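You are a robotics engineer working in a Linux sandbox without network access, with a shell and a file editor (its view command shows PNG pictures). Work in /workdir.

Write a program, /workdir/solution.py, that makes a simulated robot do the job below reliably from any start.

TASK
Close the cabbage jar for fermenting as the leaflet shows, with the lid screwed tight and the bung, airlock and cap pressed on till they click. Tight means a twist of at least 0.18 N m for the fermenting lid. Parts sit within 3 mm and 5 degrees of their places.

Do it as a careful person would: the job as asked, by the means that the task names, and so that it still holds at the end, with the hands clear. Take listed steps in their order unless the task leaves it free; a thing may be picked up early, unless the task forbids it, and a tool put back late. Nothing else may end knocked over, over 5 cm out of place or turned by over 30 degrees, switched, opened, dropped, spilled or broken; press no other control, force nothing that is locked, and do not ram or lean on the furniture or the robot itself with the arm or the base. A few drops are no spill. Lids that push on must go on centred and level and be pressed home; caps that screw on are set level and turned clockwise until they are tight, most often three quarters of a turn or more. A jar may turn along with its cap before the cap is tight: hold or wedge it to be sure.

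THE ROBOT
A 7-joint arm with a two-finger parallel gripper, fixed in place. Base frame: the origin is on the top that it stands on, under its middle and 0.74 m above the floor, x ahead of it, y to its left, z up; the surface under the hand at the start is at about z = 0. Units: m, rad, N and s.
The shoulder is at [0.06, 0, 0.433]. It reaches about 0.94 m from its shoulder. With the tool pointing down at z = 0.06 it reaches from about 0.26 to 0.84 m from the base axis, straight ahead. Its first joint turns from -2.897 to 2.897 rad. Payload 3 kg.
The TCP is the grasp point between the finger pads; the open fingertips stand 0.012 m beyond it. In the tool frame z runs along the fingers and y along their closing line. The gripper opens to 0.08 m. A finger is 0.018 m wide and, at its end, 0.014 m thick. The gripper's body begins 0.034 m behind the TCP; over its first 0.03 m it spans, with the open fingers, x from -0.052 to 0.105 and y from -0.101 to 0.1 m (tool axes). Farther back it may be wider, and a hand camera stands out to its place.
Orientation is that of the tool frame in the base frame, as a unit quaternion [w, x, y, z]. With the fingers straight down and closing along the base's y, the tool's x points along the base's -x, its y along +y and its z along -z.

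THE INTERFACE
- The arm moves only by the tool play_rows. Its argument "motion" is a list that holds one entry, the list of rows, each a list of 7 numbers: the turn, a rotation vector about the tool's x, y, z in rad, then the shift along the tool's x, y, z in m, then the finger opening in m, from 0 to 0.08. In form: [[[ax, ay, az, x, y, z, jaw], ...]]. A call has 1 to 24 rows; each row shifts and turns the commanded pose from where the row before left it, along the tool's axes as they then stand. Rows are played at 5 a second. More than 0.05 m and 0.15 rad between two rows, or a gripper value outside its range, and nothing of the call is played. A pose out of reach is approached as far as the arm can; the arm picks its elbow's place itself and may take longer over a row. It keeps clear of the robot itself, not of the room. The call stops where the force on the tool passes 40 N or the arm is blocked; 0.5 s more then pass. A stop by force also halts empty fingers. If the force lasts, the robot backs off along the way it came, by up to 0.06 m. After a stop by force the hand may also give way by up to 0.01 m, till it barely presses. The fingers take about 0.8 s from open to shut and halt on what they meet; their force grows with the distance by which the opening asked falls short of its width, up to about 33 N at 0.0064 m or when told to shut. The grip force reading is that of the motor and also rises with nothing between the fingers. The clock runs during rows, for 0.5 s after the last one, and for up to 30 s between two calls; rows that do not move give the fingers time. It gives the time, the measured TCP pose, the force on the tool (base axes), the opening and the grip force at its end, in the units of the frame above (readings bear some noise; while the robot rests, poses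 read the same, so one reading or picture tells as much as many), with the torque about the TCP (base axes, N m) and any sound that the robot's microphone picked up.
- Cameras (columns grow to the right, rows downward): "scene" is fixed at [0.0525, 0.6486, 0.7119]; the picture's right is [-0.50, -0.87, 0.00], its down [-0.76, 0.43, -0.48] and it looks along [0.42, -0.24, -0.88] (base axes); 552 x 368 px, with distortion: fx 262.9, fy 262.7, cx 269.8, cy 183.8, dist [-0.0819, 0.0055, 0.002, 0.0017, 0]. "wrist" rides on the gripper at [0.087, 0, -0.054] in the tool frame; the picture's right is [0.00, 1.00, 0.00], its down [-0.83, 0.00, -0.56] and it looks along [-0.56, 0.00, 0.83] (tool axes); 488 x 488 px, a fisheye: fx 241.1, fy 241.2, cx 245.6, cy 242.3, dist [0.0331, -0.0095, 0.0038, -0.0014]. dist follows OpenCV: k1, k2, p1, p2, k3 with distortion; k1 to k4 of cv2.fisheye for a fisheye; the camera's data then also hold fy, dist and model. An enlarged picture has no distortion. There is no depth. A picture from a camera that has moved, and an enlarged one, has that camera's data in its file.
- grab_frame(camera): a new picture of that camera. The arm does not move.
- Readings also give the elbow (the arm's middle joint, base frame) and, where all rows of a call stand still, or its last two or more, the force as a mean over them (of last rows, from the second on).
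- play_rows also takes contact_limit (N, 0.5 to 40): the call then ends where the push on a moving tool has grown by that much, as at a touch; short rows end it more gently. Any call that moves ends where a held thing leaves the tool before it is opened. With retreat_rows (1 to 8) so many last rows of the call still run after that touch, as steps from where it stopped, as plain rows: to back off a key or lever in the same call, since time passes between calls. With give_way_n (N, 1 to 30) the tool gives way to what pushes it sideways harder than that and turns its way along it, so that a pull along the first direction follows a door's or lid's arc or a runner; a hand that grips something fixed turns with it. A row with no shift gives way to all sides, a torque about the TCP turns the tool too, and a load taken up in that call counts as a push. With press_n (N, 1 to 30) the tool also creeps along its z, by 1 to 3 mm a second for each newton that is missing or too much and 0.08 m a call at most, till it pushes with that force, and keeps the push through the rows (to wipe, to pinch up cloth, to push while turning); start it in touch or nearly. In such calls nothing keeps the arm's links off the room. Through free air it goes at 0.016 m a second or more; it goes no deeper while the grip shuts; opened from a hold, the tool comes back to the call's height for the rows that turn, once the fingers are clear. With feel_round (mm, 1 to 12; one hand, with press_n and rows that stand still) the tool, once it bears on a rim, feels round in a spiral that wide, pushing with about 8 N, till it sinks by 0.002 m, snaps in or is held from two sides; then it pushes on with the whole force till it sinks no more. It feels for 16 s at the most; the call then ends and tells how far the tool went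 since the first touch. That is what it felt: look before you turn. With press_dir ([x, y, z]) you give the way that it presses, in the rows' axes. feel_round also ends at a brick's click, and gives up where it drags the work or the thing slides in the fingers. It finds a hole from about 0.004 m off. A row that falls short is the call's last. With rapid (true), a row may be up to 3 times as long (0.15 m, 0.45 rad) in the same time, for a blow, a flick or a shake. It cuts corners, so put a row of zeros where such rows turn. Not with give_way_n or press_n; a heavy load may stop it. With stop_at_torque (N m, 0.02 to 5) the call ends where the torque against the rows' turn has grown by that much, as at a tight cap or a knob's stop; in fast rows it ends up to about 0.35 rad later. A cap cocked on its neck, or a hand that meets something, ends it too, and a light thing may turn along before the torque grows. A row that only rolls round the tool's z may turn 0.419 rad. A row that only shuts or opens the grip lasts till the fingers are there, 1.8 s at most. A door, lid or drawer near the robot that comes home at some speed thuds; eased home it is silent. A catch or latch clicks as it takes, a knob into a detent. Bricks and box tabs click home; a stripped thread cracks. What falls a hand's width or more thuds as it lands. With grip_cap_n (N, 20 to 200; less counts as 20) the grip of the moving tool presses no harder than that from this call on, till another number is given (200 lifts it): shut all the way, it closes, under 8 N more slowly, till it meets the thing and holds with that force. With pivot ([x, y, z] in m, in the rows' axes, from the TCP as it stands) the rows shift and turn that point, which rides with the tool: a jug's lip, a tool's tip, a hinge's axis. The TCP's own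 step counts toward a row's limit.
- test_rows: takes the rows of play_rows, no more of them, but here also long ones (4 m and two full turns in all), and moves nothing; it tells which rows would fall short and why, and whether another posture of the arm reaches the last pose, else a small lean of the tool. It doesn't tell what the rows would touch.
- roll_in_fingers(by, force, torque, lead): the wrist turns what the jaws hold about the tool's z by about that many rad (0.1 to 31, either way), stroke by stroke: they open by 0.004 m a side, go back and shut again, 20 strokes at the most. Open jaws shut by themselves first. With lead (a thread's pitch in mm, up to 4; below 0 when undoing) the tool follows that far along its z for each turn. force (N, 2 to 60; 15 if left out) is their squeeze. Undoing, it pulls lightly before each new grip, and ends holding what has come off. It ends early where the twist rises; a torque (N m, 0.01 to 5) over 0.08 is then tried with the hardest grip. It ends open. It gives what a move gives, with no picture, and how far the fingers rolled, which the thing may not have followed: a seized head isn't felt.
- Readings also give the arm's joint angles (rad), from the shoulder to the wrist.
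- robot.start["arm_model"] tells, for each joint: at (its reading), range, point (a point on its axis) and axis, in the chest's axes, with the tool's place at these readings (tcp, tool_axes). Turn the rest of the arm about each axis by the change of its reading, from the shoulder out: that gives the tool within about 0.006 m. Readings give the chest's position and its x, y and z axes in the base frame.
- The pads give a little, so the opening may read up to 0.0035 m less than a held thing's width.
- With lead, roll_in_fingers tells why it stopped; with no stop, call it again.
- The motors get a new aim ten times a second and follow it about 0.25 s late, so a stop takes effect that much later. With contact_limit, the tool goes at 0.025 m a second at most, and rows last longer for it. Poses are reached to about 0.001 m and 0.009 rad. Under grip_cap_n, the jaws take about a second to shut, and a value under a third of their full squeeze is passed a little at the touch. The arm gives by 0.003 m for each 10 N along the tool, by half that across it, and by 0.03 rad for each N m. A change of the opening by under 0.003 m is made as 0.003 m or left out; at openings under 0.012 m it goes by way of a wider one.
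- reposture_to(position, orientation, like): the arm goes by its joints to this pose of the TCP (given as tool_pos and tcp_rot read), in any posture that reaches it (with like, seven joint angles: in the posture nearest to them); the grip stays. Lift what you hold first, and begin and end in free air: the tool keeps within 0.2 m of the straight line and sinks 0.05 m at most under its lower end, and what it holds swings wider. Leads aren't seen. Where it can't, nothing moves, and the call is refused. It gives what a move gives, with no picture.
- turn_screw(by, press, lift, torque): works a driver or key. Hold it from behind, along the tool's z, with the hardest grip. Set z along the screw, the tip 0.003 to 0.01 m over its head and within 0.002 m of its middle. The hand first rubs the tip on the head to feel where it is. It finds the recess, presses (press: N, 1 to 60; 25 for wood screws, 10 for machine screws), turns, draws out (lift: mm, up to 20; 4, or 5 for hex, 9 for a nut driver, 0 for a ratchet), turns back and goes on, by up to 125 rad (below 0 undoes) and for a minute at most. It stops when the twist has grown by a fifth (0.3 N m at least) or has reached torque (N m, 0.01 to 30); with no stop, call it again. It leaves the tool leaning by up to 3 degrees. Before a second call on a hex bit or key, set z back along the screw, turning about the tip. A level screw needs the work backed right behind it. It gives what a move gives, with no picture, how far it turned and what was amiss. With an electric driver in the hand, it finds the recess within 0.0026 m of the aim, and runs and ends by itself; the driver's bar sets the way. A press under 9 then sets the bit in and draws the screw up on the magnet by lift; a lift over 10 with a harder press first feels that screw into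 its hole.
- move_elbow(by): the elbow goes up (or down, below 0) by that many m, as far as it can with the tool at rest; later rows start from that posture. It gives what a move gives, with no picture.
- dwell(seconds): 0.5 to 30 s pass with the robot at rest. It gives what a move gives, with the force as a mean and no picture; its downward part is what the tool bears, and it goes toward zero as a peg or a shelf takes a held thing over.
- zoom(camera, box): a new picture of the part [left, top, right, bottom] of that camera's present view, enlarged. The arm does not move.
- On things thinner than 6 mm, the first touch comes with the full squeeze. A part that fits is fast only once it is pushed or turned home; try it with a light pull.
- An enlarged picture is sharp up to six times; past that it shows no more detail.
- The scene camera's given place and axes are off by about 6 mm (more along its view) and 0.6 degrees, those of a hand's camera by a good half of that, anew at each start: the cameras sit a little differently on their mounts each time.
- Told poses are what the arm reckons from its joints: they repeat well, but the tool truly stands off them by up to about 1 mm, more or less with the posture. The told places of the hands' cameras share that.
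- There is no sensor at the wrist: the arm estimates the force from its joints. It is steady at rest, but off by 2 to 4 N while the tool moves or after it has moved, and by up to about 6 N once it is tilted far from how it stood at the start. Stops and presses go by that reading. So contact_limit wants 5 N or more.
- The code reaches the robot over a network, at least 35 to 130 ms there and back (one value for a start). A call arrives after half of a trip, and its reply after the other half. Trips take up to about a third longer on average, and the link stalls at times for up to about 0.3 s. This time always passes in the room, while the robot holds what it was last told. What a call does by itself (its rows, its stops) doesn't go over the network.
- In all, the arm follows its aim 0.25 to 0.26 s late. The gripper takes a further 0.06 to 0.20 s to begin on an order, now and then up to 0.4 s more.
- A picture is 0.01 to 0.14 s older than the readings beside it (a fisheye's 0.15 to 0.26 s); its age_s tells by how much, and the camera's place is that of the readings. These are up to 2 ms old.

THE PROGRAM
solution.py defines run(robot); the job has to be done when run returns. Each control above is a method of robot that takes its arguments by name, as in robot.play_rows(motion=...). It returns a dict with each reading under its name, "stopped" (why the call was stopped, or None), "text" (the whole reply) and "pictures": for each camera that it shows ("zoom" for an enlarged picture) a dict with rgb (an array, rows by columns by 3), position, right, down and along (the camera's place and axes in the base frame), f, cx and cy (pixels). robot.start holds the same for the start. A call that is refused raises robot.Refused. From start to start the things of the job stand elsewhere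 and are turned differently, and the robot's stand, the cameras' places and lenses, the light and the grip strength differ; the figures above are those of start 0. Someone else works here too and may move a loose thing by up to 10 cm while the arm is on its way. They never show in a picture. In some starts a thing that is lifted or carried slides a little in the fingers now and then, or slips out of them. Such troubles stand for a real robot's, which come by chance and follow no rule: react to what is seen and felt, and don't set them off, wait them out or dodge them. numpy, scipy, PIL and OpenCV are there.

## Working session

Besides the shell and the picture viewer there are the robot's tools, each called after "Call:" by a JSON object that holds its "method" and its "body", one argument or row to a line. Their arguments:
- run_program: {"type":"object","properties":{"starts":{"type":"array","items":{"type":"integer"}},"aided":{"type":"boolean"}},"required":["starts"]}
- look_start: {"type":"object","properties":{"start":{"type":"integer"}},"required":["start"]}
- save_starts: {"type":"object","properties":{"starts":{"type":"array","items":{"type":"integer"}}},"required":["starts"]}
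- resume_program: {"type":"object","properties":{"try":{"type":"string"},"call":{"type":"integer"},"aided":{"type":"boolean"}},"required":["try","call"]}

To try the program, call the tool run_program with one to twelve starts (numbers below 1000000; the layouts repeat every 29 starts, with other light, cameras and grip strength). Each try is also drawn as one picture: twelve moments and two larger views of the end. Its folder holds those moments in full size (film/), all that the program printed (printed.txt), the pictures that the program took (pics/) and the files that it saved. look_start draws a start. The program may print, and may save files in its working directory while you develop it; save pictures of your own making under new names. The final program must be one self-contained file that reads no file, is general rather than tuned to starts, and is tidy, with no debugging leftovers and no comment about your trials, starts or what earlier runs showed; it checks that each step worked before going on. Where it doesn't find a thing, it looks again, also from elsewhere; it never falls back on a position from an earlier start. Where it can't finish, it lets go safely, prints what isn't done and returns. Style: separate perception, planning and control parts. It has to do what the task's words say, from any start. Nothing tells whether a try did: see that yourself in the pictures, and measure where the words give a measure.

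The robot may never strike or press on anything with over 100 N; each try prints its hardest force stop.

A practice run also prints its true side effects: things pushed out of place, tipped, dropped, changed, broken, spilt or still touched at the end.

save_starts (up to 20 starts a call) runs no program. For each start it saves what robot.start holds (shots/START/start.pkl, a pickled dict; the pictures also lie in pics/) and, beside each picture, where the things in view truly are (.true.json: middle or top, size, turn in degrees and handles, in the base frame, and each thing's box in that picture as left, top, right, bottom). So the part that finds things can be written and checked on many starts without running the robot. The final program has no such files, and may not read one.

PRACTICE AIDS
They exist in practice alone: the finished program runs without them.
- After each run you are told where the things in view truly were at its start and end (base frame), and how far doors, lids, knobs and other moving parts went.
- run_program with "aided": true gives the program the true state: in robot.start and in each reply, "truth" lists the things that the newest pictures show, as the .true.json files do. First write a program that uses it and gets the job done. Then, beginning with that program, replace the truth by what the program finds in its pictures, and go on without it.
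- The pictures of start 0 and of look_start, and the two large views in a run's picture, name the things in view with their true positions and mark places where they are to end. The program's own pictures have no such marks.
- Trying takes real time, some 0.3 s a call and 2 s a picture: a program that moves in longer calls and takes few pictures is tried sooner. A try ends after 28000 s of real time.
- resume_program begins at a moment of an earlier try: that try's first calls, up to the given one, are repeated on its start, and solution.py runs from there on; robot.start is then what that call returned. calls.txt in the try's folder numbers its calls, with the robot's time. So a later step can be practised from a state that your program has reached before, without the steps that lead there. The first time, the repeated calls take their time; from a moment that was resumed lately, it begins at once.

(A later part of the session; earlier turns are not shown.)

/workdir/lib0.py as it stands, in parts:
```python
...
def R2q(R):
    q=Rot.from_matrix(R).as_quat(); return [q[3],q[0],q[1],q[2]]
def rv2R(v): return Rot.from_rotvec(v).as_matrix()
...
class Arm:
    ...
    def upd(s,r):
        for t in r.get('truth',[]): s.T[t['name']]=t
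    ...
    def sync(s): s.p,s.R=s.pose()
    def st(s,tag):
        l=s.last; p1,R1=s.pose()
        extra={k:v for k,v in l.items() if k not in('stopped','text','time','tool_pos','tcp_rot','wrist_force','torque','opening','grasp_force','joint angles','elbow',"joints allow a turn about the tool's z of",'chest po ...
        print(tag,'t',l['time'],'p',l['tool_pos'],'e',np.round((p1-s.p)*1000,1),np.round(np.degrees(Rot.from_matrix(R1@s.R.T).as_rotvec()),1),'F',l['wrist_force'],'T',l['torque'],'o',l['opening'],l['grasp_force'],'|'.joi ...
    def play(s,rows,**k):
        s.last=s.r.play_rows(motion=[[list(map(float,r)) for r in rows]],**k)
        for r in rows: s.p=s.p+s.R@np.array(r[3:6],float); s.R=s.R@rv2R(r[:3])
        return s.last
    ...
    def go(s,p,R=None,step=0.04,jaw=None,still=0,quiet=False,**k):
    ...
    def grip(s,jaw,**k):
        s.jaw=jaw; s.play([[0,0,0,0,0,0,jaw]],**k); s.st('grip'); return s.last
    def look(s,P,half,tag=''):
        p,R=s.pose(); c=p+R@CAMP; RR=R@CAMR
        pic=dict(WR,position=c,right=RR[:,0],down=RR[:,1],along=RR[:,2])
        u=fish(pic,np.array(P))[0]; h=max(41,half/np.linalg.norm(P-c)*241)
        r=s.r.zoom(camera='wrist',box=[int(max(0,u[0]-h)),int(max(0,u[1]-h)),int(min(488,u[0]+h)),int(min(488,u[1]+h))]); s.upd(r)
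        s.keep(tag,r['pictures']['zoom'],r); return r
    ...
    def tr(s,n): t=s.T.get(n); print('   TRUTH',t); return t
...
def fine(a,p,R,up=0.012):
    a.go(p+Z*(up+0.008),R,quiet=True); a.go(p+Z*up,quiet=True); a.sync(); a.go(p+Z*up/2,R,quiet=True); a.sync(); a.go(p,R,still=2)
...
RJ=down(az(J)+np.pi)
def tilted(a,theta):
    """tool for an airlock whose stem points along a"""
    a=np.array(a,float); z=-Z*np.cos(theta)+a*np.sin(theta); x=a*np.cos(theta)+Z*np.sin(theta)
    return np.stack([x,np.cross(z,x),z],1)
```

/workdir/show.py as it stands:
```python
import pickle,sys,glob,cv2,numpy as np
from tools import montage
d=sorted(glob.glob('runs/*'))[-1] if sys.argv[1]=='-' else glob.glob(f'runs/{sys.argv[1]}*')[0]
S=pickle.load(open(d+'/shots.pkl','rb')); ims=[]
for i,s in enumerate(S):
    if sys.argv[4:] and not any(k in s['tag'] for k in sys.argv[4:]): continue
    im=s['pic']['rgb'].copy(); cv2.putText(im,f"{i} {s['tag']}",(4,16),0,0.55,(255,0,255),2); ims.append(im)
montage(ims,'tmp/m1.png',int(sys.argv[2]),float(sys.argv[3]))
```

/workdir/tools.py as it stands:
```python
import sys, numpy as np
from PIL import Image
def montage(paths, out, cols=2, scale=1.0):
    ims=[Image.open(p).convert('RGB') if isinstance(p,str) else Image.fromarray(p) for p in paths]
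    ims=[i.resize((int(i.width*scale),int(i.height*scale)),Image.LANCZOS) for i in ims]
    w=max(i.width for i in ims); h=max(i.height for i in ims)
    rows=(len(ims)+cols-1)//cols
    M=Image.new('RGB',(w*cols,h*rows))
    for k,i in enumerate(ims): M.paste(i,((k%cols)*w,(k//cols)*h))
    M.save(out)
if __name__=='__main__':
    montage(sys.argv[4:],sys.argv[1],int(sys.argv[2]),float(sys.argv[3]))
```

```bash
cd /workdir; cat > body.py <<'E'
def run(robot):
    a=Arm(robot); a.jaw=0.0
    n='rubber bung'; J2=np.array([0.3603,-0.2546,0]); a.grip(0)
    def rep(t):
        r=robot.zoom(camera='wrist',box=[200,250,290,340]); a.upd(r); b=a.T[n]; l=a.last
        print(t,'z',l['tool_pos'],'F',l['mean force'] if 'mean force' in l else l['wrist_force'],'T',l['torque'][2],'rel',(b['yaw']-a.T['fermenting lid']['yaw'])%360,'lid',a.T['fermenting lid']['yaw'],'tilt',b['tilt'],b['foot_top_z'][0],l.get('heard',''),l['stopped'] or '')
    a.play([[0,0,0,0,0,0,a.jaw]]*12,press_n=8); a.sync(); rep('in')
    a.play([[0,0,0,0,0,-0.003,0]]+[[0]*7]*2); a.sync(); rep('up')
    for k in range(4):
        a.play([[0,0,0.035,0,0,0,a.jaw]]*4+[[0]*7]*2); a.sync(); rep('twist')
    for f in (6,10,14,18,22):
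        a.play([[0,0,0,0,0,0,a.jaw]]*7,press_n=f); a.sync(); rep('press %d'%f)
E
cat lib0.py body.py > solution.py
```

```text
(no output)
```

Call:
{"method": "resume_program", "body": {
  "try": "013_start13",
  "call": 139,
  "aided": true
}}

```text
start 13: the program ran to its end; ended at 216 s after 23 calls; force stops 0; side effects: kr bung is still touched; picture: runs/027_start13/film.png
truly, at the start (base frame, m): follower disc middle [0.487, -0.353, 0.025], turned -88.0 degrees; stoneware weight middle [0.778, -0.138, 0.02], turned -135.0 degrees; rim seal middle [0.526, -0.121, 0.006], turned 115.0 degrees; airlock bell middle [0.191, -0.236, 0.016], turned 126.0 degrees; fermenting lid middle [0.65, -0.352, 0.021], turned 87.0 degrees; rubber bung middle [0.126, -0.364, 0.011], turned -21.0 degrees; airlock middle [0.181, -0.357, 0.017], turned -150.0 degrees; airlock cap middle [-0.069, -0.36, 0.008], turned 46.0 degrees
truly, at the end (base frame, m): follower disc middle [0.36, -0.255, 0.119], turned -92.0 degrees; airlock bell middle [0.191, -0.236, 0.016], turned 126.0 degrees; fermenting lid middle [0.36, -0.255, 0.151], turned -118.0 degrees; rubber bung middle [0.36, -0.255, 0.173], turned 50.0 degrees; airlock middle [0.181, -0.357, 0.017], turned -150.0 degrees; airlock cap middle [-0.069, -0.36, 0.008], turned 46.0 degrees; cabbage jar middle [0.36, -0.255, 0.079], turned 175.0 degrees; leaflet middle [0.346, -0.537, 0.133], turned 175.0 degrees; drying block middle [0.03, -0.24, 0.011], turned -180.0 degrees
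grip t 193.9 p [0.3595, -0.255, 0.2003] e [ 0.   0.1 -0.1] [0. 0. 0.] F [-0.3, 0.6, -1.3] T [-0.16, -0.07, -0.03] o 0.0239 40.9 mean force: [-0.31, 0.55, -1.29] 
in z [0.3602, -0.2549, 0.1861] F [-0.64, 1.98, 4.31] T -0.06 rel 211.0 lid -119.0 tilt 0 0.163  
up z [0.3601, -0.255, 0.187] F [0.25, -0.54, -0.84] T -0.08 rel 211.0 lid -119.0 tilt 0 0.164  
twist z [0.3599, -0.2549, 0.1868] F [0.1, -0.11, -0.83] T -0.2 rel 203.0 lid -119.0 tilt 0 0.164  
twist z [0.3604, -0.2545, 0.1867] F [0.55, 2.18, -1.38] T -0.09 rel 184.0 lid -118.0 tilt 1 0.163 snap 
twist z [0.3604, -0.2547, 0.1867] F [-1.0, 3.62, 0.09] T -0.15 rel 176.0 lid -118.0 tilt 1 0.163  
twist z [0.3604, -0.2548, 0.1867] F [-1.17, 5.79, -0.88] T 0.04 rel 168.0 lid -118.0 tilt 1 0.163  
press 6 z [0.3604, -0.2548, 0.1867] F [-2.62, 6.01, 5.59] T -0.03 rel 168.0 lid -118.0 tilt 1 0.163  
press 10 z [0.3604, -0.2547, 0.1866] F [-2.95, 6.98, 9.94] T -0.02 rel 168.0 lid -118.0 tilt 1 0.163  
press 14 z [0.3604, -0.2548, 0.1866] F [-2.26, 9.0, 14.08] T -0.03 rel 168.0 lid -118.0 tilt 1 0.163  
press 18 z [0.3604, -0.2548, 0.1866] F [-3.48, 9.4, 17.54] T -0.02 rel 168.0 lid -118.0 tilt 1 0.163  
press 22 z [0.3605, -0.2547, 0.1865] F [-2.64, 9.28, 21.94] T -0.01 rel 168.0 lid -118.0 tilt 1 0.163
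```

```bash
cd /workdir; tail -2 runs/027_start13/calls.txt; cat > body.py <<'E'
def run(robot):
    a=Arm(robot); J2=np.array([0.3603,-0.2548,0]); a.grip(0.04); a.go(J2+Z*0.29,quiet=True); a.sync()
    n='airlock'; ax=np.array([-0.866,-0.5,0]); c=np.array([0.181,-0.357,0]); R=tilted(ax,0)
    a.go(c+Z*0.28,R,quiet=True,jaw=0.055); g=c-ax*0.008
    fine(a,g+Z*0.06,R); a.go(g+Z*0.017,R,contact_limit=8); a.grip(0.028)
    a.go(g+Z*0.28,quiet=True); F=np.array([0.45,-0.06,0]); R=tilted([-1,0,0],0)
    a.go(F+Z*0.28,R); fine(a,F+Z*0.03,R); a.go(F+Z*0.016,R,contact_limit=6); a.grip(0.038); a.play([[0,0,0,0,0,0,0.038]]*5); a.grip(0.055); a.go(F+Z*0.08,still=2)
    a.look(F+Z*0.017,0.05,'airlock down'); t=a.tr(n)
    ax=np.array([-1.,0,0]); R=tilted(ax,np.pi/4); g=np.array([t['centre'][0]+0.0195,t['centre'][1],0.0185])
    a.go(g+Z*0.12,R); fine(a,g+Z*0.035,R); a.go(g,R,contact_limit=8); a.grip(0.028)
    a.go(g+Z*0.3,quiet=True)
    R=RJ@rv2R([0,-np.pi/4,0]); u=RJ[:,0]; t=J2+u*0.0015+Z*0.059
    a.go(t+Z*0.26,R); fine(a,t+Z*0.192,R); a.look(J+Z*0.205,0.05,'hover'); a.tr(n)
    a.go(t+Z*0.175,R,contact_limit=6); a.look(J+Z*0.205,0.05,'in'); a.tr(n)
    a.grip(0.055); a.go(a.p-R[:,2]*0.05,still=2); a.look(J+Z*0.205,0.05,'let go'); a.tr(n); a.tr('rubber bung')
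    a.go(J2+Z*0.32,R); 
    a.last=robot.reposture_to(position=list(J2+Z*0.32),orientation=R2q(RJ),like=[-0.7,0,0,2.4,0,0.8,0]); a.st('re'); a.sync(); print(a.last['joint angles'])
    fine(a,J2+Z*0.28,RJ); a.look(J+Z*0.23,0.04,'from above'); a.tr(n)
E
cat lib0.py body.py > solution.py
```

```text
161 216.1 s play_rows
162 216.2 s zoom
```

Call:
{"method": "resume_program", "body": {
  "try": "027_start13",
  "call": 162,
  "aided": true
}}

```text
start 13: the program ran to its end; ended at 278 s after 47 calls; force stops 0; side effects: none; picture: runs/028_start13/film.png
truly, at the start (base frame, m): follower disc middle [0.487, -0.353, 0.025], turned -88.0 degrees; stoneware weight middle [0.778, -0.138, 0.02], turned -135.0 degrees; rim seal middle [0.526, -0.121, 0.006], turned 115.0 degrees; airlock bell middle [0.191, -0.236, 0.016], turned 126.0 degrees; fermenting lid middle [0.65, -0.352, 0.021], turned 87.0 degrees; rubber bung middle [0.126, -0.364, 0.011], turned -21.0 degrees; airlock middle [0.181, -0.357, 0.017], turned -150.0 degrees; airlock cap middle [-0.069, -0.36, 0.008], turned 46.0 degrees
truly, at the end (base frame, m): follower disc middle [0.36, -0.255, 0.119], turned -92.0 degrees; airlock bell middle [0.191, -0.236, 0.016], turned 126.0 degrees; fermenting lid middle [0.36, -0.255, 0.151], turned -119.0 degrees; rubber bung middle [0.36, -0.255, 0.173], turned 50.0 degrees; airlock middle [0.36, -0.255, 0.208], turned 157.0 degrees; airlock cap middle [-0.069, -0.36, 0.008], turned 46.0 degrees; cabbage jar middle [0.36, -0.255, 0.079], turned 175.0 degrees; leaflet middle [0.346, -0.537, 0.133], turned 175.0 degrees; drying block middle [0.03, -0.24, 0.011], turned -180.0 degrees
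9  0.2] [ 0.4  0.2 -0.2] F [0.6, -0.7, -1.4] T [-0.18, 0.01, -0.23] o 0.0547 0.0 mean force: [0.43, -0.93, -1.44] 
go t 254.5 p [0.4615, -0.0684, 0.0184] e [ 0.  -0.4 -0.1] [ 0.4  0.2 -0.2] F [0.5, -0.4, -2.3] T [-0.1, -0.04, -0.14] o 0.0547 0.0  
grip t 256.4 p [0.4615, -0.0682, 0.0184] e [ 0.  -0.2 -0.1] [ 0.4  0.2 -0.2] F [0.5, -0.4, -2.3] T [-0.11, -0.03, -0.14] o 0.0331 26.6 mean force: [0.52, -0.35, -2.21] 
go t 258.7 p [0.4621, -0.0703, 0.3189] e [ 0.6 -2.3  0.4] [ 0.3  0.3 -0.1] F [1.4, -1.0, -1.2] T [-0.02, 0.1, -0.53] o 0.0331 25.6  
go t 262.0 p [0.3599, -0.2535, 0.3175] e [ 0.7  0.3 -1.5] [0.  0.3 0.2] F [2.3, 2.7, -1.6] T [-0.15, 0.13, -0.02] o 0.0331 25.9  
go t 265.7 p [0.3592, -0.2538, 0.2515] e [0.  0.  0.5] [ 0.   0.4 -0.3] F [0.6, 1.6, -0.1] T [-0.07, -0.04, 0.26] o 0.0331 25.9 mean force: [0.66, 1.5, -0.3] 
   TRUTH {'name': 'airlock', 'centre': [0.36, -0.255, 0.232], 'size': [0.034, 0.034, 0.079], 'yaw': 155.0, 'tilt': 0, 'foot_top_z': [0.192, 0.272]}
go t 267.0 p [0.3598, -0.2535, 0.2341] e [0.6 0.3 0.1] [ 0.   0.4 -0.3] F [0.4, 0.1, -0.6] T [0.21, 0.04, 0.38] o 0.0331 25.5  
   TRUTH {'name': 'airlock', 'centre': [0.361, -0.255, 0.215], 'size': [0.034, 0.034, 0.079], 'yaw': 155.0, 'tilt': 0, 'foot_top_z': [0.175, 0.254]}
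grip t 268.1 p [0.3597, -0.2537, 0.2342] e [0.5 0.1 0.2] [ 0.   0.4 -0.3] F [0.4, 0.1, -0.3] T [0.23, 0.04, 0.39] o 0.0547 0.0 mean force: [0.37, 0.11, -0.46] 
go t 269.8 p [0.3329, -0.2305, 0.2692] e [ 0.7  0.4 -0.2] [ 0.   0.4 -0.3] F [1.1, 1.3, 0.5] T [0.0, 0.06, 0.12] o 0.0547 0.0 mean force: [0.98, 1.72, 0.6] 
   TRUTH {'name': 'airlock', 'centre': [0.36, -0.255, 0.208], 'size': [0.034, 0.034, 0.079], 'yaw': 157.0, 'tilt': 1, 'foot_top_z': [0.168, 0.247]}
   TRUTH {'name': 'rubber bung', 'centre': [0.36, -0.255, 0.173], 'size': [0.025, 0.025, 0.021], 'yaw': 50.0, 'tilt': 1, 'foot_top_z': [0.163, 0.184]}
go t 270.9 p [0.3611, -0.2542, 0.3202] e [0.8 0.6 0.2] [ 0.1  0.6 -0.5] F [1.1, 2.1, -2.0] T [-0.08, -0.01, 0.09] o 0.0547 0.1  
re t 274.8 p [0.36, -0.2545, 0.3203] e [-0.3  0.3  0.3] [29.3 34.3 -0.1] F [0.8, 0.3, -1.3] T [-0.19, 0.0, -0.15] o 0.0547 0.1  
[-0.887, -0.293, 0.19, 2.704, 0.084, 0.731, -0.061]
go t 278.4 p [0.3601, -0.2553, 0.2798] e [-0.2 -0.5 -0.2] [-0.2 -0.3  0.2] F [0.8, 0.4, -1.6] T [-0.22, 0.11, 0.08] o 0.0547 0.0 mean force: [0.75, 0.39, -1.62] 
   TRUTH {'name': 'airlock', 'centre': [0.36, -0.255, 0.208], 'size': [0.034, 0.034, 0.079], 'yaw': 157.0, 'tilt': 1, 'foot_top_z': [0.168, 0.247]}
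```

```bash
cd /workdir; python3 show.py - 3 1.0; grep -n -B1 -A1 "TRUTH\|heard" runs/028_start13/printed.txt | cut -c1-250 | head -12; tail -1 runs/028_start13/calls.txt
```

```text
11-go t 246.7 p [0.4498, -0.0587, 0.0796] e [-0.2  1.3 -0.4] [-0.1  0.1  0. ] F [1.0, 1.4, -2.1] T [-0.26, -0.07, -0.26] o 0.0547 0.0 mean force: [0.5, 0.67, -1.46] 
12:   TRUTH {'name': 'airlock', 'centre': [0.442, -0.068, 0.017], 'size': [0.034, 0.034, 0.079], 'yaw': -90.0, 'tilt': 90, 'foot_top_z': [-0.004, 0.039]}
13-go t 248.7 p [0.4622, -0.067, 0.1379] e [ 0.7  1.  -0.6] [-0.1  0.3  0.3] F [-0.5, 0.3, -2.3] T [-0.18, 0.2, -0.29] o 0.0547 0.0  
--
19-go t 265.7 p [0.3592, -0.2538, 0.2515] e [0.  0.  0.5] [ 0.   0.4 -0.3] F [0.6, 1.6, -0.1] T [-0.07, -0.04, 0.26] o 0.0331 25.9 mean force: [0.66, 1.5, -0.3] 
20:   TRUTH {'name': 'airlock', 'centre': [0.36, -0.255, 0.232], 'size': [0.034, 0.034, 0.079], 'yaw': 155.0, 'tilt': 0, 'foot_top_z': [0.192, 0.272]}
21-go t 267.0 p [0.3598, -0.2535, 0.2341] e [0.6 0.3 0.1] [ 0.   0.4 -0.3] F [0.4, 0.1, -0.6] T [0.21, 0.04, 0.38] o 0.0331 25.5  
22:   TRUTH {'name': 'airlock', 'centre': [0.361, -0.255, 0.215], 'size': [0.034, 0.034, 0.079], 'yaw': 155.0, 'tilt': 0, 'foot_top_z': [0.175, 0.254]}
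23-grip t 268.1 p [0.3597, -0.2537, 0.2342] e [0.5 0.1 0.2] [ 0.   0.4 -0.3] F [0.4, 0.1, -0.3] T [0.23, 0.04, 0.39] o 0.0547 0.0 mean force: [0.37, 0.11, -0.46] 
24-go t 269.8 p [0.3329, -0.2305, 0.2692] e [ 0.7  0.4 -0.2] [ 0.   0.4 -0.3] F [1.1, 1.3, 0.5] T [0.0, 0.06, 0.12] o 0.0547 0.0 mean force: [0.98, 1.72, 0.6] 
25:   TRUTH {'name': 'airlock', 'centre': [0.36, -0.255, 0.208], 'size': [0.034, 0.034, 0.079], 'yaw': 157.0, 'tilt': 1, 'foot_top_z': [0.168, 0.247]}
26:   TRUTH {'name': 'rubber bung', 'centre': [0.36, -0.255, 0.173], 'size': [0.025, 0.025, 0.021], 'yaw': 50.0, 'tilt': 1, 'foot_top_z': [0.163, 0.184]}
209 278.4 s zoom
```

View /workdir/tmp/m1.png

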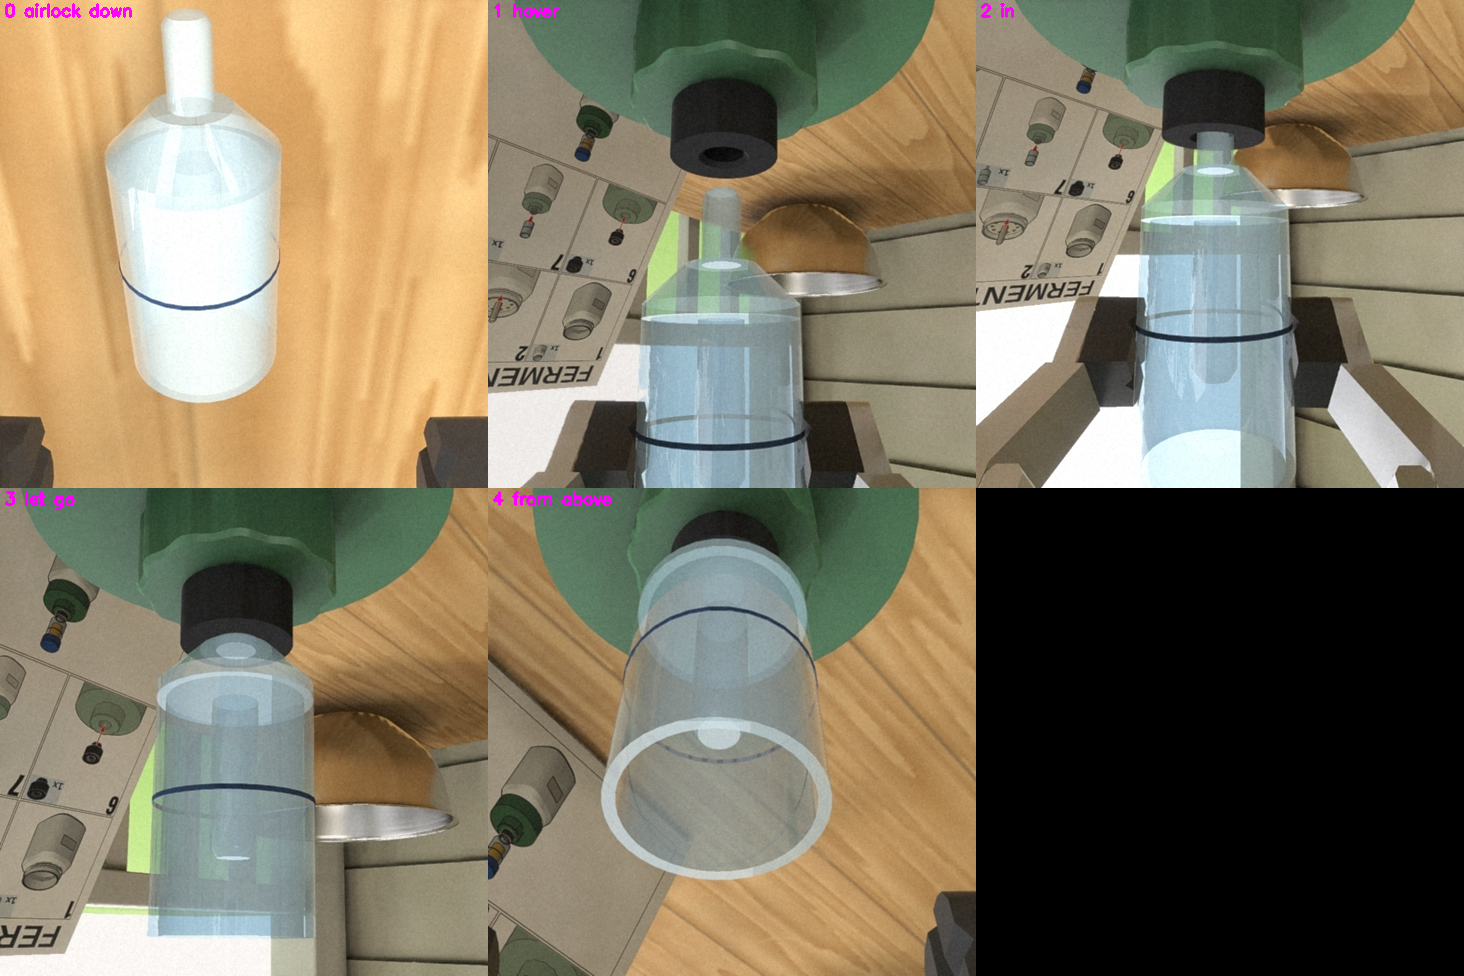

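```bash
cd /workdir && ls && cat lib0.py && cat body.py && cat kin0.py && cat tools.py show.py
```

```text
body.py
kin0.py
lib0.py
meas.py
meas2.py
meas3.py
pics
runs
shots
show.py
solution.py
start0
tmp
tools.py
top.py
import numpy as np, pickle, cv2
from scipy.spatial.transform import Rotation as Rot
def q2R(q): return Rot.from_quat([q[1],q[2],q[3],q[0]]).as_matrix()
def R2q(R):
    q=Rot.from_matrix(R).as_quat(); return [q[3],q[0],q[1],q[2]]
def rv2R(v): return Rot.from_rotvec(v).as_matrix()
def down(yaw,tilt=0):
    x=np.array([np.cos(yaw),np.sin(yaw),0]); z=np.array([0,0,-1.]); R=np.stack([x,np.cross(z,x),z],1)
    return R@rv2R([0,tilt,0])
def az(p): return np.arctan2(p[1],p[0]-0.06)
CAMP=np.array([0.087,0,-0.054]); CAMR=np.array([[0,1,0],[-0.8267,0,-0.5627],[-0.5627,0,0.8267]]).T
def fish(pic,P):
    c=np.array(pic['position']);R=np.stack([pic['right'],pic['down'],pic['along']],1); v=(np.atleast_2d(P)-c)@R
    r=np.hypot(v[:,0],v[:,1])+1e-12; th=np.arctan2(r,v[:,2]); k=pic['dist']
    td=th*(1+k[0]*th**2+k[1]*th**4+k[2]*th**6+k[3]*th**8)
    return np.stack([pic['cx']+pic['f']*td*v[:,0]/r,pic['cy']+pic['fy']*td*v[:,1]/r],1)
WR=dict(f=241.1,fy=241.2,cx=245.6,cy=242.3,dist=[0.0331,-0.0095,0.0038,-0.0014])
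class Arm:
    def __init__(s,robot):
        s.r=robot; s.last=robot.start; s.jaw=0.08; s.p,s.R=s.pose(); s.shots=[]; s.T={}; s.upd(robot.start)
    def upd(s,r):
        for t in r.get('truth',[]): s.T[t['name']]=t
    def pose(s): return np.array(s.last['tool_pos']),q2R(s.last['tcp_rot'])
    def sync(s): s.p,s.R=s.pose()
    def st(s,tag):
        l=s.last; p1,R1=s.pose()
        extra={k:v for k,v in l.items() if k not in('stopped','text','time','tool_pos','tcp_rot','wrist_force','torque','opening','grasp_force','joint angles','elbow',"joints allow a turn about the tool's z of",'chest position','chest axes','truth','pictures')}
        print(tag,'t',l['time'],'p',l['tool_pos'],'e',np.round((p1-s.p)*1000,1),np.round(np.degrees(Rot.from_matrix(R1@s.R.T).as_rotvec()),1),'F',l['wrist_force'],'T',l['torque'],'o',l['opening'],l['grasp_force'],'|'.join(x for x in l['text'].split('\n') if not x.startswith(('time','tool_pos','tcp_rot','wrist_force','torque:','opening','grasp_force','joint angles','elbow','joints allow','chest'))),[k for k in extra if k!='mean force'] or '')
    def play(s,rows,**k):
        s.last=s.r.play_rows(motion=[[list(map(float,r)) for r in rows]],**k)
        for r in rows: s.p=s.p+s.R@np.array(r[3:6],float); s.R=s.R@rv2R(r[:3])
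        return s.last
    def rows(s,p,R,step=0.04,astep=0.14,jaw=None):
        p0,R0=s.p,s.R; p=np.array(p,float)
        if jaw is not None: s.jaw=jaw
        rv=Rot.from_matrix(R0.T@R).as_rotvec()
        n=int(max(1,np.ceil(np.linalg.norm(p-p0)/step),np.ceil(np.linalg.norm(rv)/astep)))
        return [[*(rv/n),*((R0@rv2R(rv*i/n)).T@(p-p0)/n),s.jaw] for i in range(n)]
    def go(s,p,R=None,step=0.04,jaw=None,still=0,quiet=False,**k):
        if R is None: R=s.R
        rows=s.rows(p,R,step,jaw=jaw)+[[0,0,0,0,0,0,s.jaw]]*still
        for i in range(0,len(rows),24):
            s.play(rows[i:i+24],**k)
            if s.last['stopped']: break
        off=np.linalg.norm(s.pose()[0]-s.p)>0.002
        if not quiet or off or s.last['stopped']: s.st('go')
        if off or s.last['stopped']: s.sync()
        return s.last
    def grip(s,jaw,**k):
        s.jaw=jaw; s.play([[0,0,0,0,0,0,jaw]],**k); s.st('grip'); return s.last
    def look(s,P,half,tag=''):
        p,R=s.pose(); c=p+R@CAMP; RR=R@CAMR
        pic=dict(WR,position=c,right=RR[:,0],down=RR[:,1],along=RR[:,2])
        u=fish(pic,np.array(P))[0]; h=max(41,half/np.linalg.norm(P-c)*241)
        r=s.r.zoom(camera='wrist',box=[int(max(0,u[0]-h)),int(max(0,u[1]-h)),int(min(488,u[0]+h)),int(min(488,u[1]+h))]); s.upd(r)
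        s.keep(tag,r['pictures']['zoom'],r); return r
    def keep(s,tag,pic,r):
        s.shots.append(dict(tag=tag,pic=pic,last={k:v for k,v in s.last.items() if k!='pictures'},truth=r.get('truth'))); pickle.dump(s.shots,open('shots.pkl','wb'))
    def scene(s,P,half,tag=''):
        if not hasattr(s,'S'): s.S=s.r.start['pictures']['scene'] if 'scene' in s.r.start['pictures'] else s.r.grab_frame(camera='scene')['pictures']['scene']
        pic=s.S; K=np.array([[pic['f'],0,pic['cx']],[0,pic['fy'],pic['cy']],[0,0,1]])
        v=(np.array(P)-pic['position'])@np.array([pic['right'],pic['down'],pic['along']]).T
        u=cv2.projectPoints(v[None],np.zeros(3),np.zeros(3),K,np.array(pic['dist'],float))[0].ravel(); h=max(30,half/v[2]*pic['f'])
        r=s.r.zoom(camera='scene',box=[int(max(0,u[0]-h)),int(max(0,u[1]-h)),int(min(552,u[0]+h)),int(min(368,u[1]+h))]); s.upd(r)
        s.keep(tag,r['pictures']['zoom'],r); return r
    def tr(s,n): t=s.T.get(n); print('   TRUTH',t); return t
POS={'follower disc':(0.4876,-0.3526),'rim seal':(0.5256,-0.1206),'fermenting lid':(0.6504,-0.352),'stoneware weight':(0.7777,-0.1375),'airlock cap':(-0.0683,-0.3605),'airlock bell':(0.1912,-0.2361),'rubber bung':(0.1264,-0.3639)}
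J=np.array([0.36,-0.255,0]); Z=np.array([0,0,1.])
def fine(a,p,R,up=0.012):
    a.go(p+Z*(up+0.008),R,quiet=True); a.go(p+Z*up,quiet=True); a.sync(); a.go(p+Z*up/2,R,quiet=True); a.sync(); a.go(p,R,still=2)
def pick(a,n,z,jaw,close=0,off=0,yaw=0,**k):
    c=np.array([*POS[n],0]); R=down(az(c)+np.pi+yaw); g=c+R[:,1]*off
    a.go([*a.p[:2],0.32],quiet=True); a.go(g+Z*0.32,R,quiet=True,jaw=jaw)
    fine(a,g+Z*(z+0.04),R); a.go(g+Z*z,R,contact_limit=8)
    a.grip(close,**k); a.go(g+Z*0.32,quiet=True)
RJ=down(az(J)+np.pi)

def tilted(a,theta):
    """tool for an airlock whose stem points along a"""
    a=np.array(a,float); z=-Z*np.cos(theta)+a*np.sin(theta); x=a*np.cos(theta)+Z*np.sin(theta)
    return np.stack([x,np.cross(z,x),z],1)
def run(robot):
    a=Arm(robot); J2=np.array([0.3603,-0.2548,0]); a.grip(0.04); a.go(J2+Z*0.29,quiet=True); a.sync()
    n='airlock'; ax=np.array([-0.866,-0.5,0]); c=np.array([0.181,-0.357,0]); R=tilted(ax,0)
    a.go(c+Z*0.28,R,quiet=True,jaw=0.055); g=c-ax*0.008
    fine(a,g+Z*0.06,R); a.go(g+Z*0.017,R,contact_limit=8); a.grip(0.028)
    a.go(g+Z*0.28,quiet=True); F=np.array([0.45,-0.06,0]); R=tilted([-1,0,0],0)
    a.go(F+Z*0.28,R); fine(a,F+Z*0.03,R); a.go(F+Z*0.016,R,contact_limit=6); a.grip(0.038); a.play([[0,0,0,0,0,0,0.038]]*5); a.grip(0.055); a.go(F+Z*0.08,still=2)
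    a.look(F+Z*0.017,0.05,'airlock down'); t=a.tr(n)
    ax=np.array([-1.,0,0]); R=tilted(ax,np.pi/4); g=np.array([t['centre'][0]+0.0195,t['centre'][1],0.0185])
    a.go(g+Z*0.12,R); fine(a,g+Z*0.035,R); a.go(g,R,contact_limit=8); a.grip(0.028)
    a.go(g+Z*0.3,quiet=True)
    R=RJ@rv2R([0,-np.pi/4,0]); u=RJ[:,0]; t=J2+u*0.0015+Z*0.059
    a.go(t+Z*0.26,R); fine(a,t+Z*0.192,R); a.look(J+Z*0.205,0.05,'hover'); a.tr(n)
    a.go(t+Z*0.175,R,contact_limit=6); a.look(J+Z*0.205,0.05,'in'); a.tr(n)
    a.grip(0.055); a.go(a.p-R[:,2]*0.05,still=2); a.look(J+Z*0.205,0.05,'let go'); a.tr(n); a.tr('rubber bung')
    a.go(J2+Z*0.32,R); 
    a.last=robot.reposture_to(position=list(J2+Z*0.32),orientation=R2q(RJ),like=[-0.7,0,0,2.4,0,0.8,0]); a.st('re'); a.sync(); print(a.last['joint angles'])
    fine(a,J2+Z*0.28,RJ); a.look(J+Z*0.23,0.04,'from above'); a.tr(n)
import pickle,re,numpy as np,json,cv2
from scipy.spatial.transform import Rotation as Rot
def load(s): return pickle.load(open(f'/workdir/shots/{s}/start.pkl','rb'))
def fk(m,q):
    T=np.eye(4)
    for i in range(7):
        R=Rot.from_rotvec(np.array(m['axis'][i])/np.linalg.norm(m['axis'][i])*(q[i]-m['at'][i])).as_matrix(); p=np.array(m['point'][i])
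        A=np.eye(4);A[:3,:3]=R;A[:3,3]=p-R@p;T=T@A
    E=np.eye(4);E[:3,:3]=np.array(m['tool_axes']).T;E[:3,3]=m['tcp']
    T=T@E;T[2,3]+=0.433
    return T
def ray(pic,u):
    K=np.array([[pic['f'],0,pic['cx']],[0,pic.get('fy',pic['f']),pic['cy']],[0,0,1]]);u=np.array(u,float).reshape(-1,1,2)
    if pic.get('model')=='fisheye': x=cv2.fisheye.undistortPoints(u,K,np.array(pic['dist']))
    else: x=cv2.undistortPoints(u,K,np.array(pic.get('dist',np.zeros(5))))
    x=np.c_[x.reshape(-1,2),np.ones(len(u))]
    return np.array(pic['position']),x@np.array([pic['right'],pic['down'],pic['along']])
def onz(pic,u,z):
    c,d=ray(pic,u);return c+d*((z-c[2])/d[:,2])[:,None]
if __name__=='__main__':
    m=load(0)['arm_model']
    for l in open('runs/003_start0/printed.txt'):
        g=re.match(r'go \[(.*?)\] err mm \[(.*?)\].* q \[(.*?)\]',l)
        if g:
            p=np.array(g[1].split(),float)+np.array(g[2].split(),float)/1000;q=np.array(g[3].split(','),float)
            print(np.round((fk(m,q)[:3,3]-p)*1000,1),end=' ')
    print()
    print(np.round(fk(m,np.zeros(7)),4))
    for s in range(15): print(np.round(fk(load(s)['arm_model'],np.zeros(7))[:3,3],4),end=' ')
    pic=json.load(open('runs/005_start0/pics/041_zoom.json'))
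    print(); print(onz(pic,(np.array([[990,797],[1238,1071],[1178,680],[1436,895],[1242,1015]])-[717,634])/1.3,0.10))
    for z in (0.07,0.075,0.08): print(onz(pic,(np.array([[978,803],[1213,1072]])-[717,634])/1.3,z))
def proj(pic,P):
    K=np.array([[pic['f'],0,pic['cx']],[0,pic.get('fy',pic['f']),pic['cy']],[0,0,1]])
    v=(np.array(P,float).reshape(-1,3)-pic['position'])@np.array([pic['right'],pic['down'],pic['along']]).T
    if pic.get('model')=='fisheye': u=cv2.fisheye.projectPoints(v.reshape(-1,1,3),np.zeros(3),np.zeros(3),K,np.array(pic['dist']))[0]
    else: u=cv2.projectPoints(v,np.zeros(3),np.zeros(3),K,np.array(pic.get('dist',np.zeros(5)),float))[0]
    u=u.reshape(-1,2); u[(v[:,2]<0.02)|((np.hypot(v[:,0],v[:,1])>1.7*v[:,2])&(pic.get('model')!='fisheye'))]=np.nan
    return u
def boxpts(lo,hi,n=40):
    import itertools
    C=np.array(list(itertools.product(*zip(lo,hi))));out=[]
    for i in range(8):
        for j in range(i):
            if (C[i]!=C[j]).sum()==1: out.append(np.linspace(C[i],C[j],n))
    return np.concatenate(out)
def dots(img,u,col,s=1,r=1):
    for p in u:
        if np.isfinite(p).all() and abs(p).max()<5000: cv2.circle(img,(int(round((p[0]+.5)*s-.5)),int(round((p[1]+.5)*s-.5))),r,col,-1)
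import sys, numpy as np
from PIL import Image
def montage(paths, out, cols=2, scale=1.0):
    ims=[Image.open(p).convert('RGB') if isinstance(p,str) else Image.fromarray(p) for p in paths]
    ims=[i.resize((int(i.width*scale),int(i.height*scale)),Image.LANCZOS) for i in ims]
    w=max(i.width for i in ims); h=max(i.height for i in ims)
    rows=(len(ims)+cols-1)//cols
    M=Image.new('RGB',(w*cols,h*rows))
    for k,i in enumerate(ims): M.paste(i,((k%cols)*w,(k//cols)*h))
    M.save(out)
if __name__=='__main__':
    montage(sys.argv[4:],sys.argv[1],int(sys.argv[2]),float(sys.argv[3]))
import pickle,sys,glob,cv2,numpy as np
from tools import montage
d=sorted(glob.glob('runs/*'))[-1] if sys.argv[1]=='-' else glob.glob(f'runs/{sys.argv[1]}*')[0]
S=pickle.load(open(d+'/shots.pkl','rb')); ims=[]
for i,s in enumerate(S):
    if sys.argv[4:] and not any(k in s['tag'] for k in sys.argv[4:]): continue
    im=s['pic']['rgb'].copy(); cv2.putText(im,f"{i} {s['tag']}",(4,16),0,0.55,(255,0,255),2); ims.append(im)
montage(ims,'tmp/m1.png',int(sys.argv[2]),float(sys.argv[3]))
```

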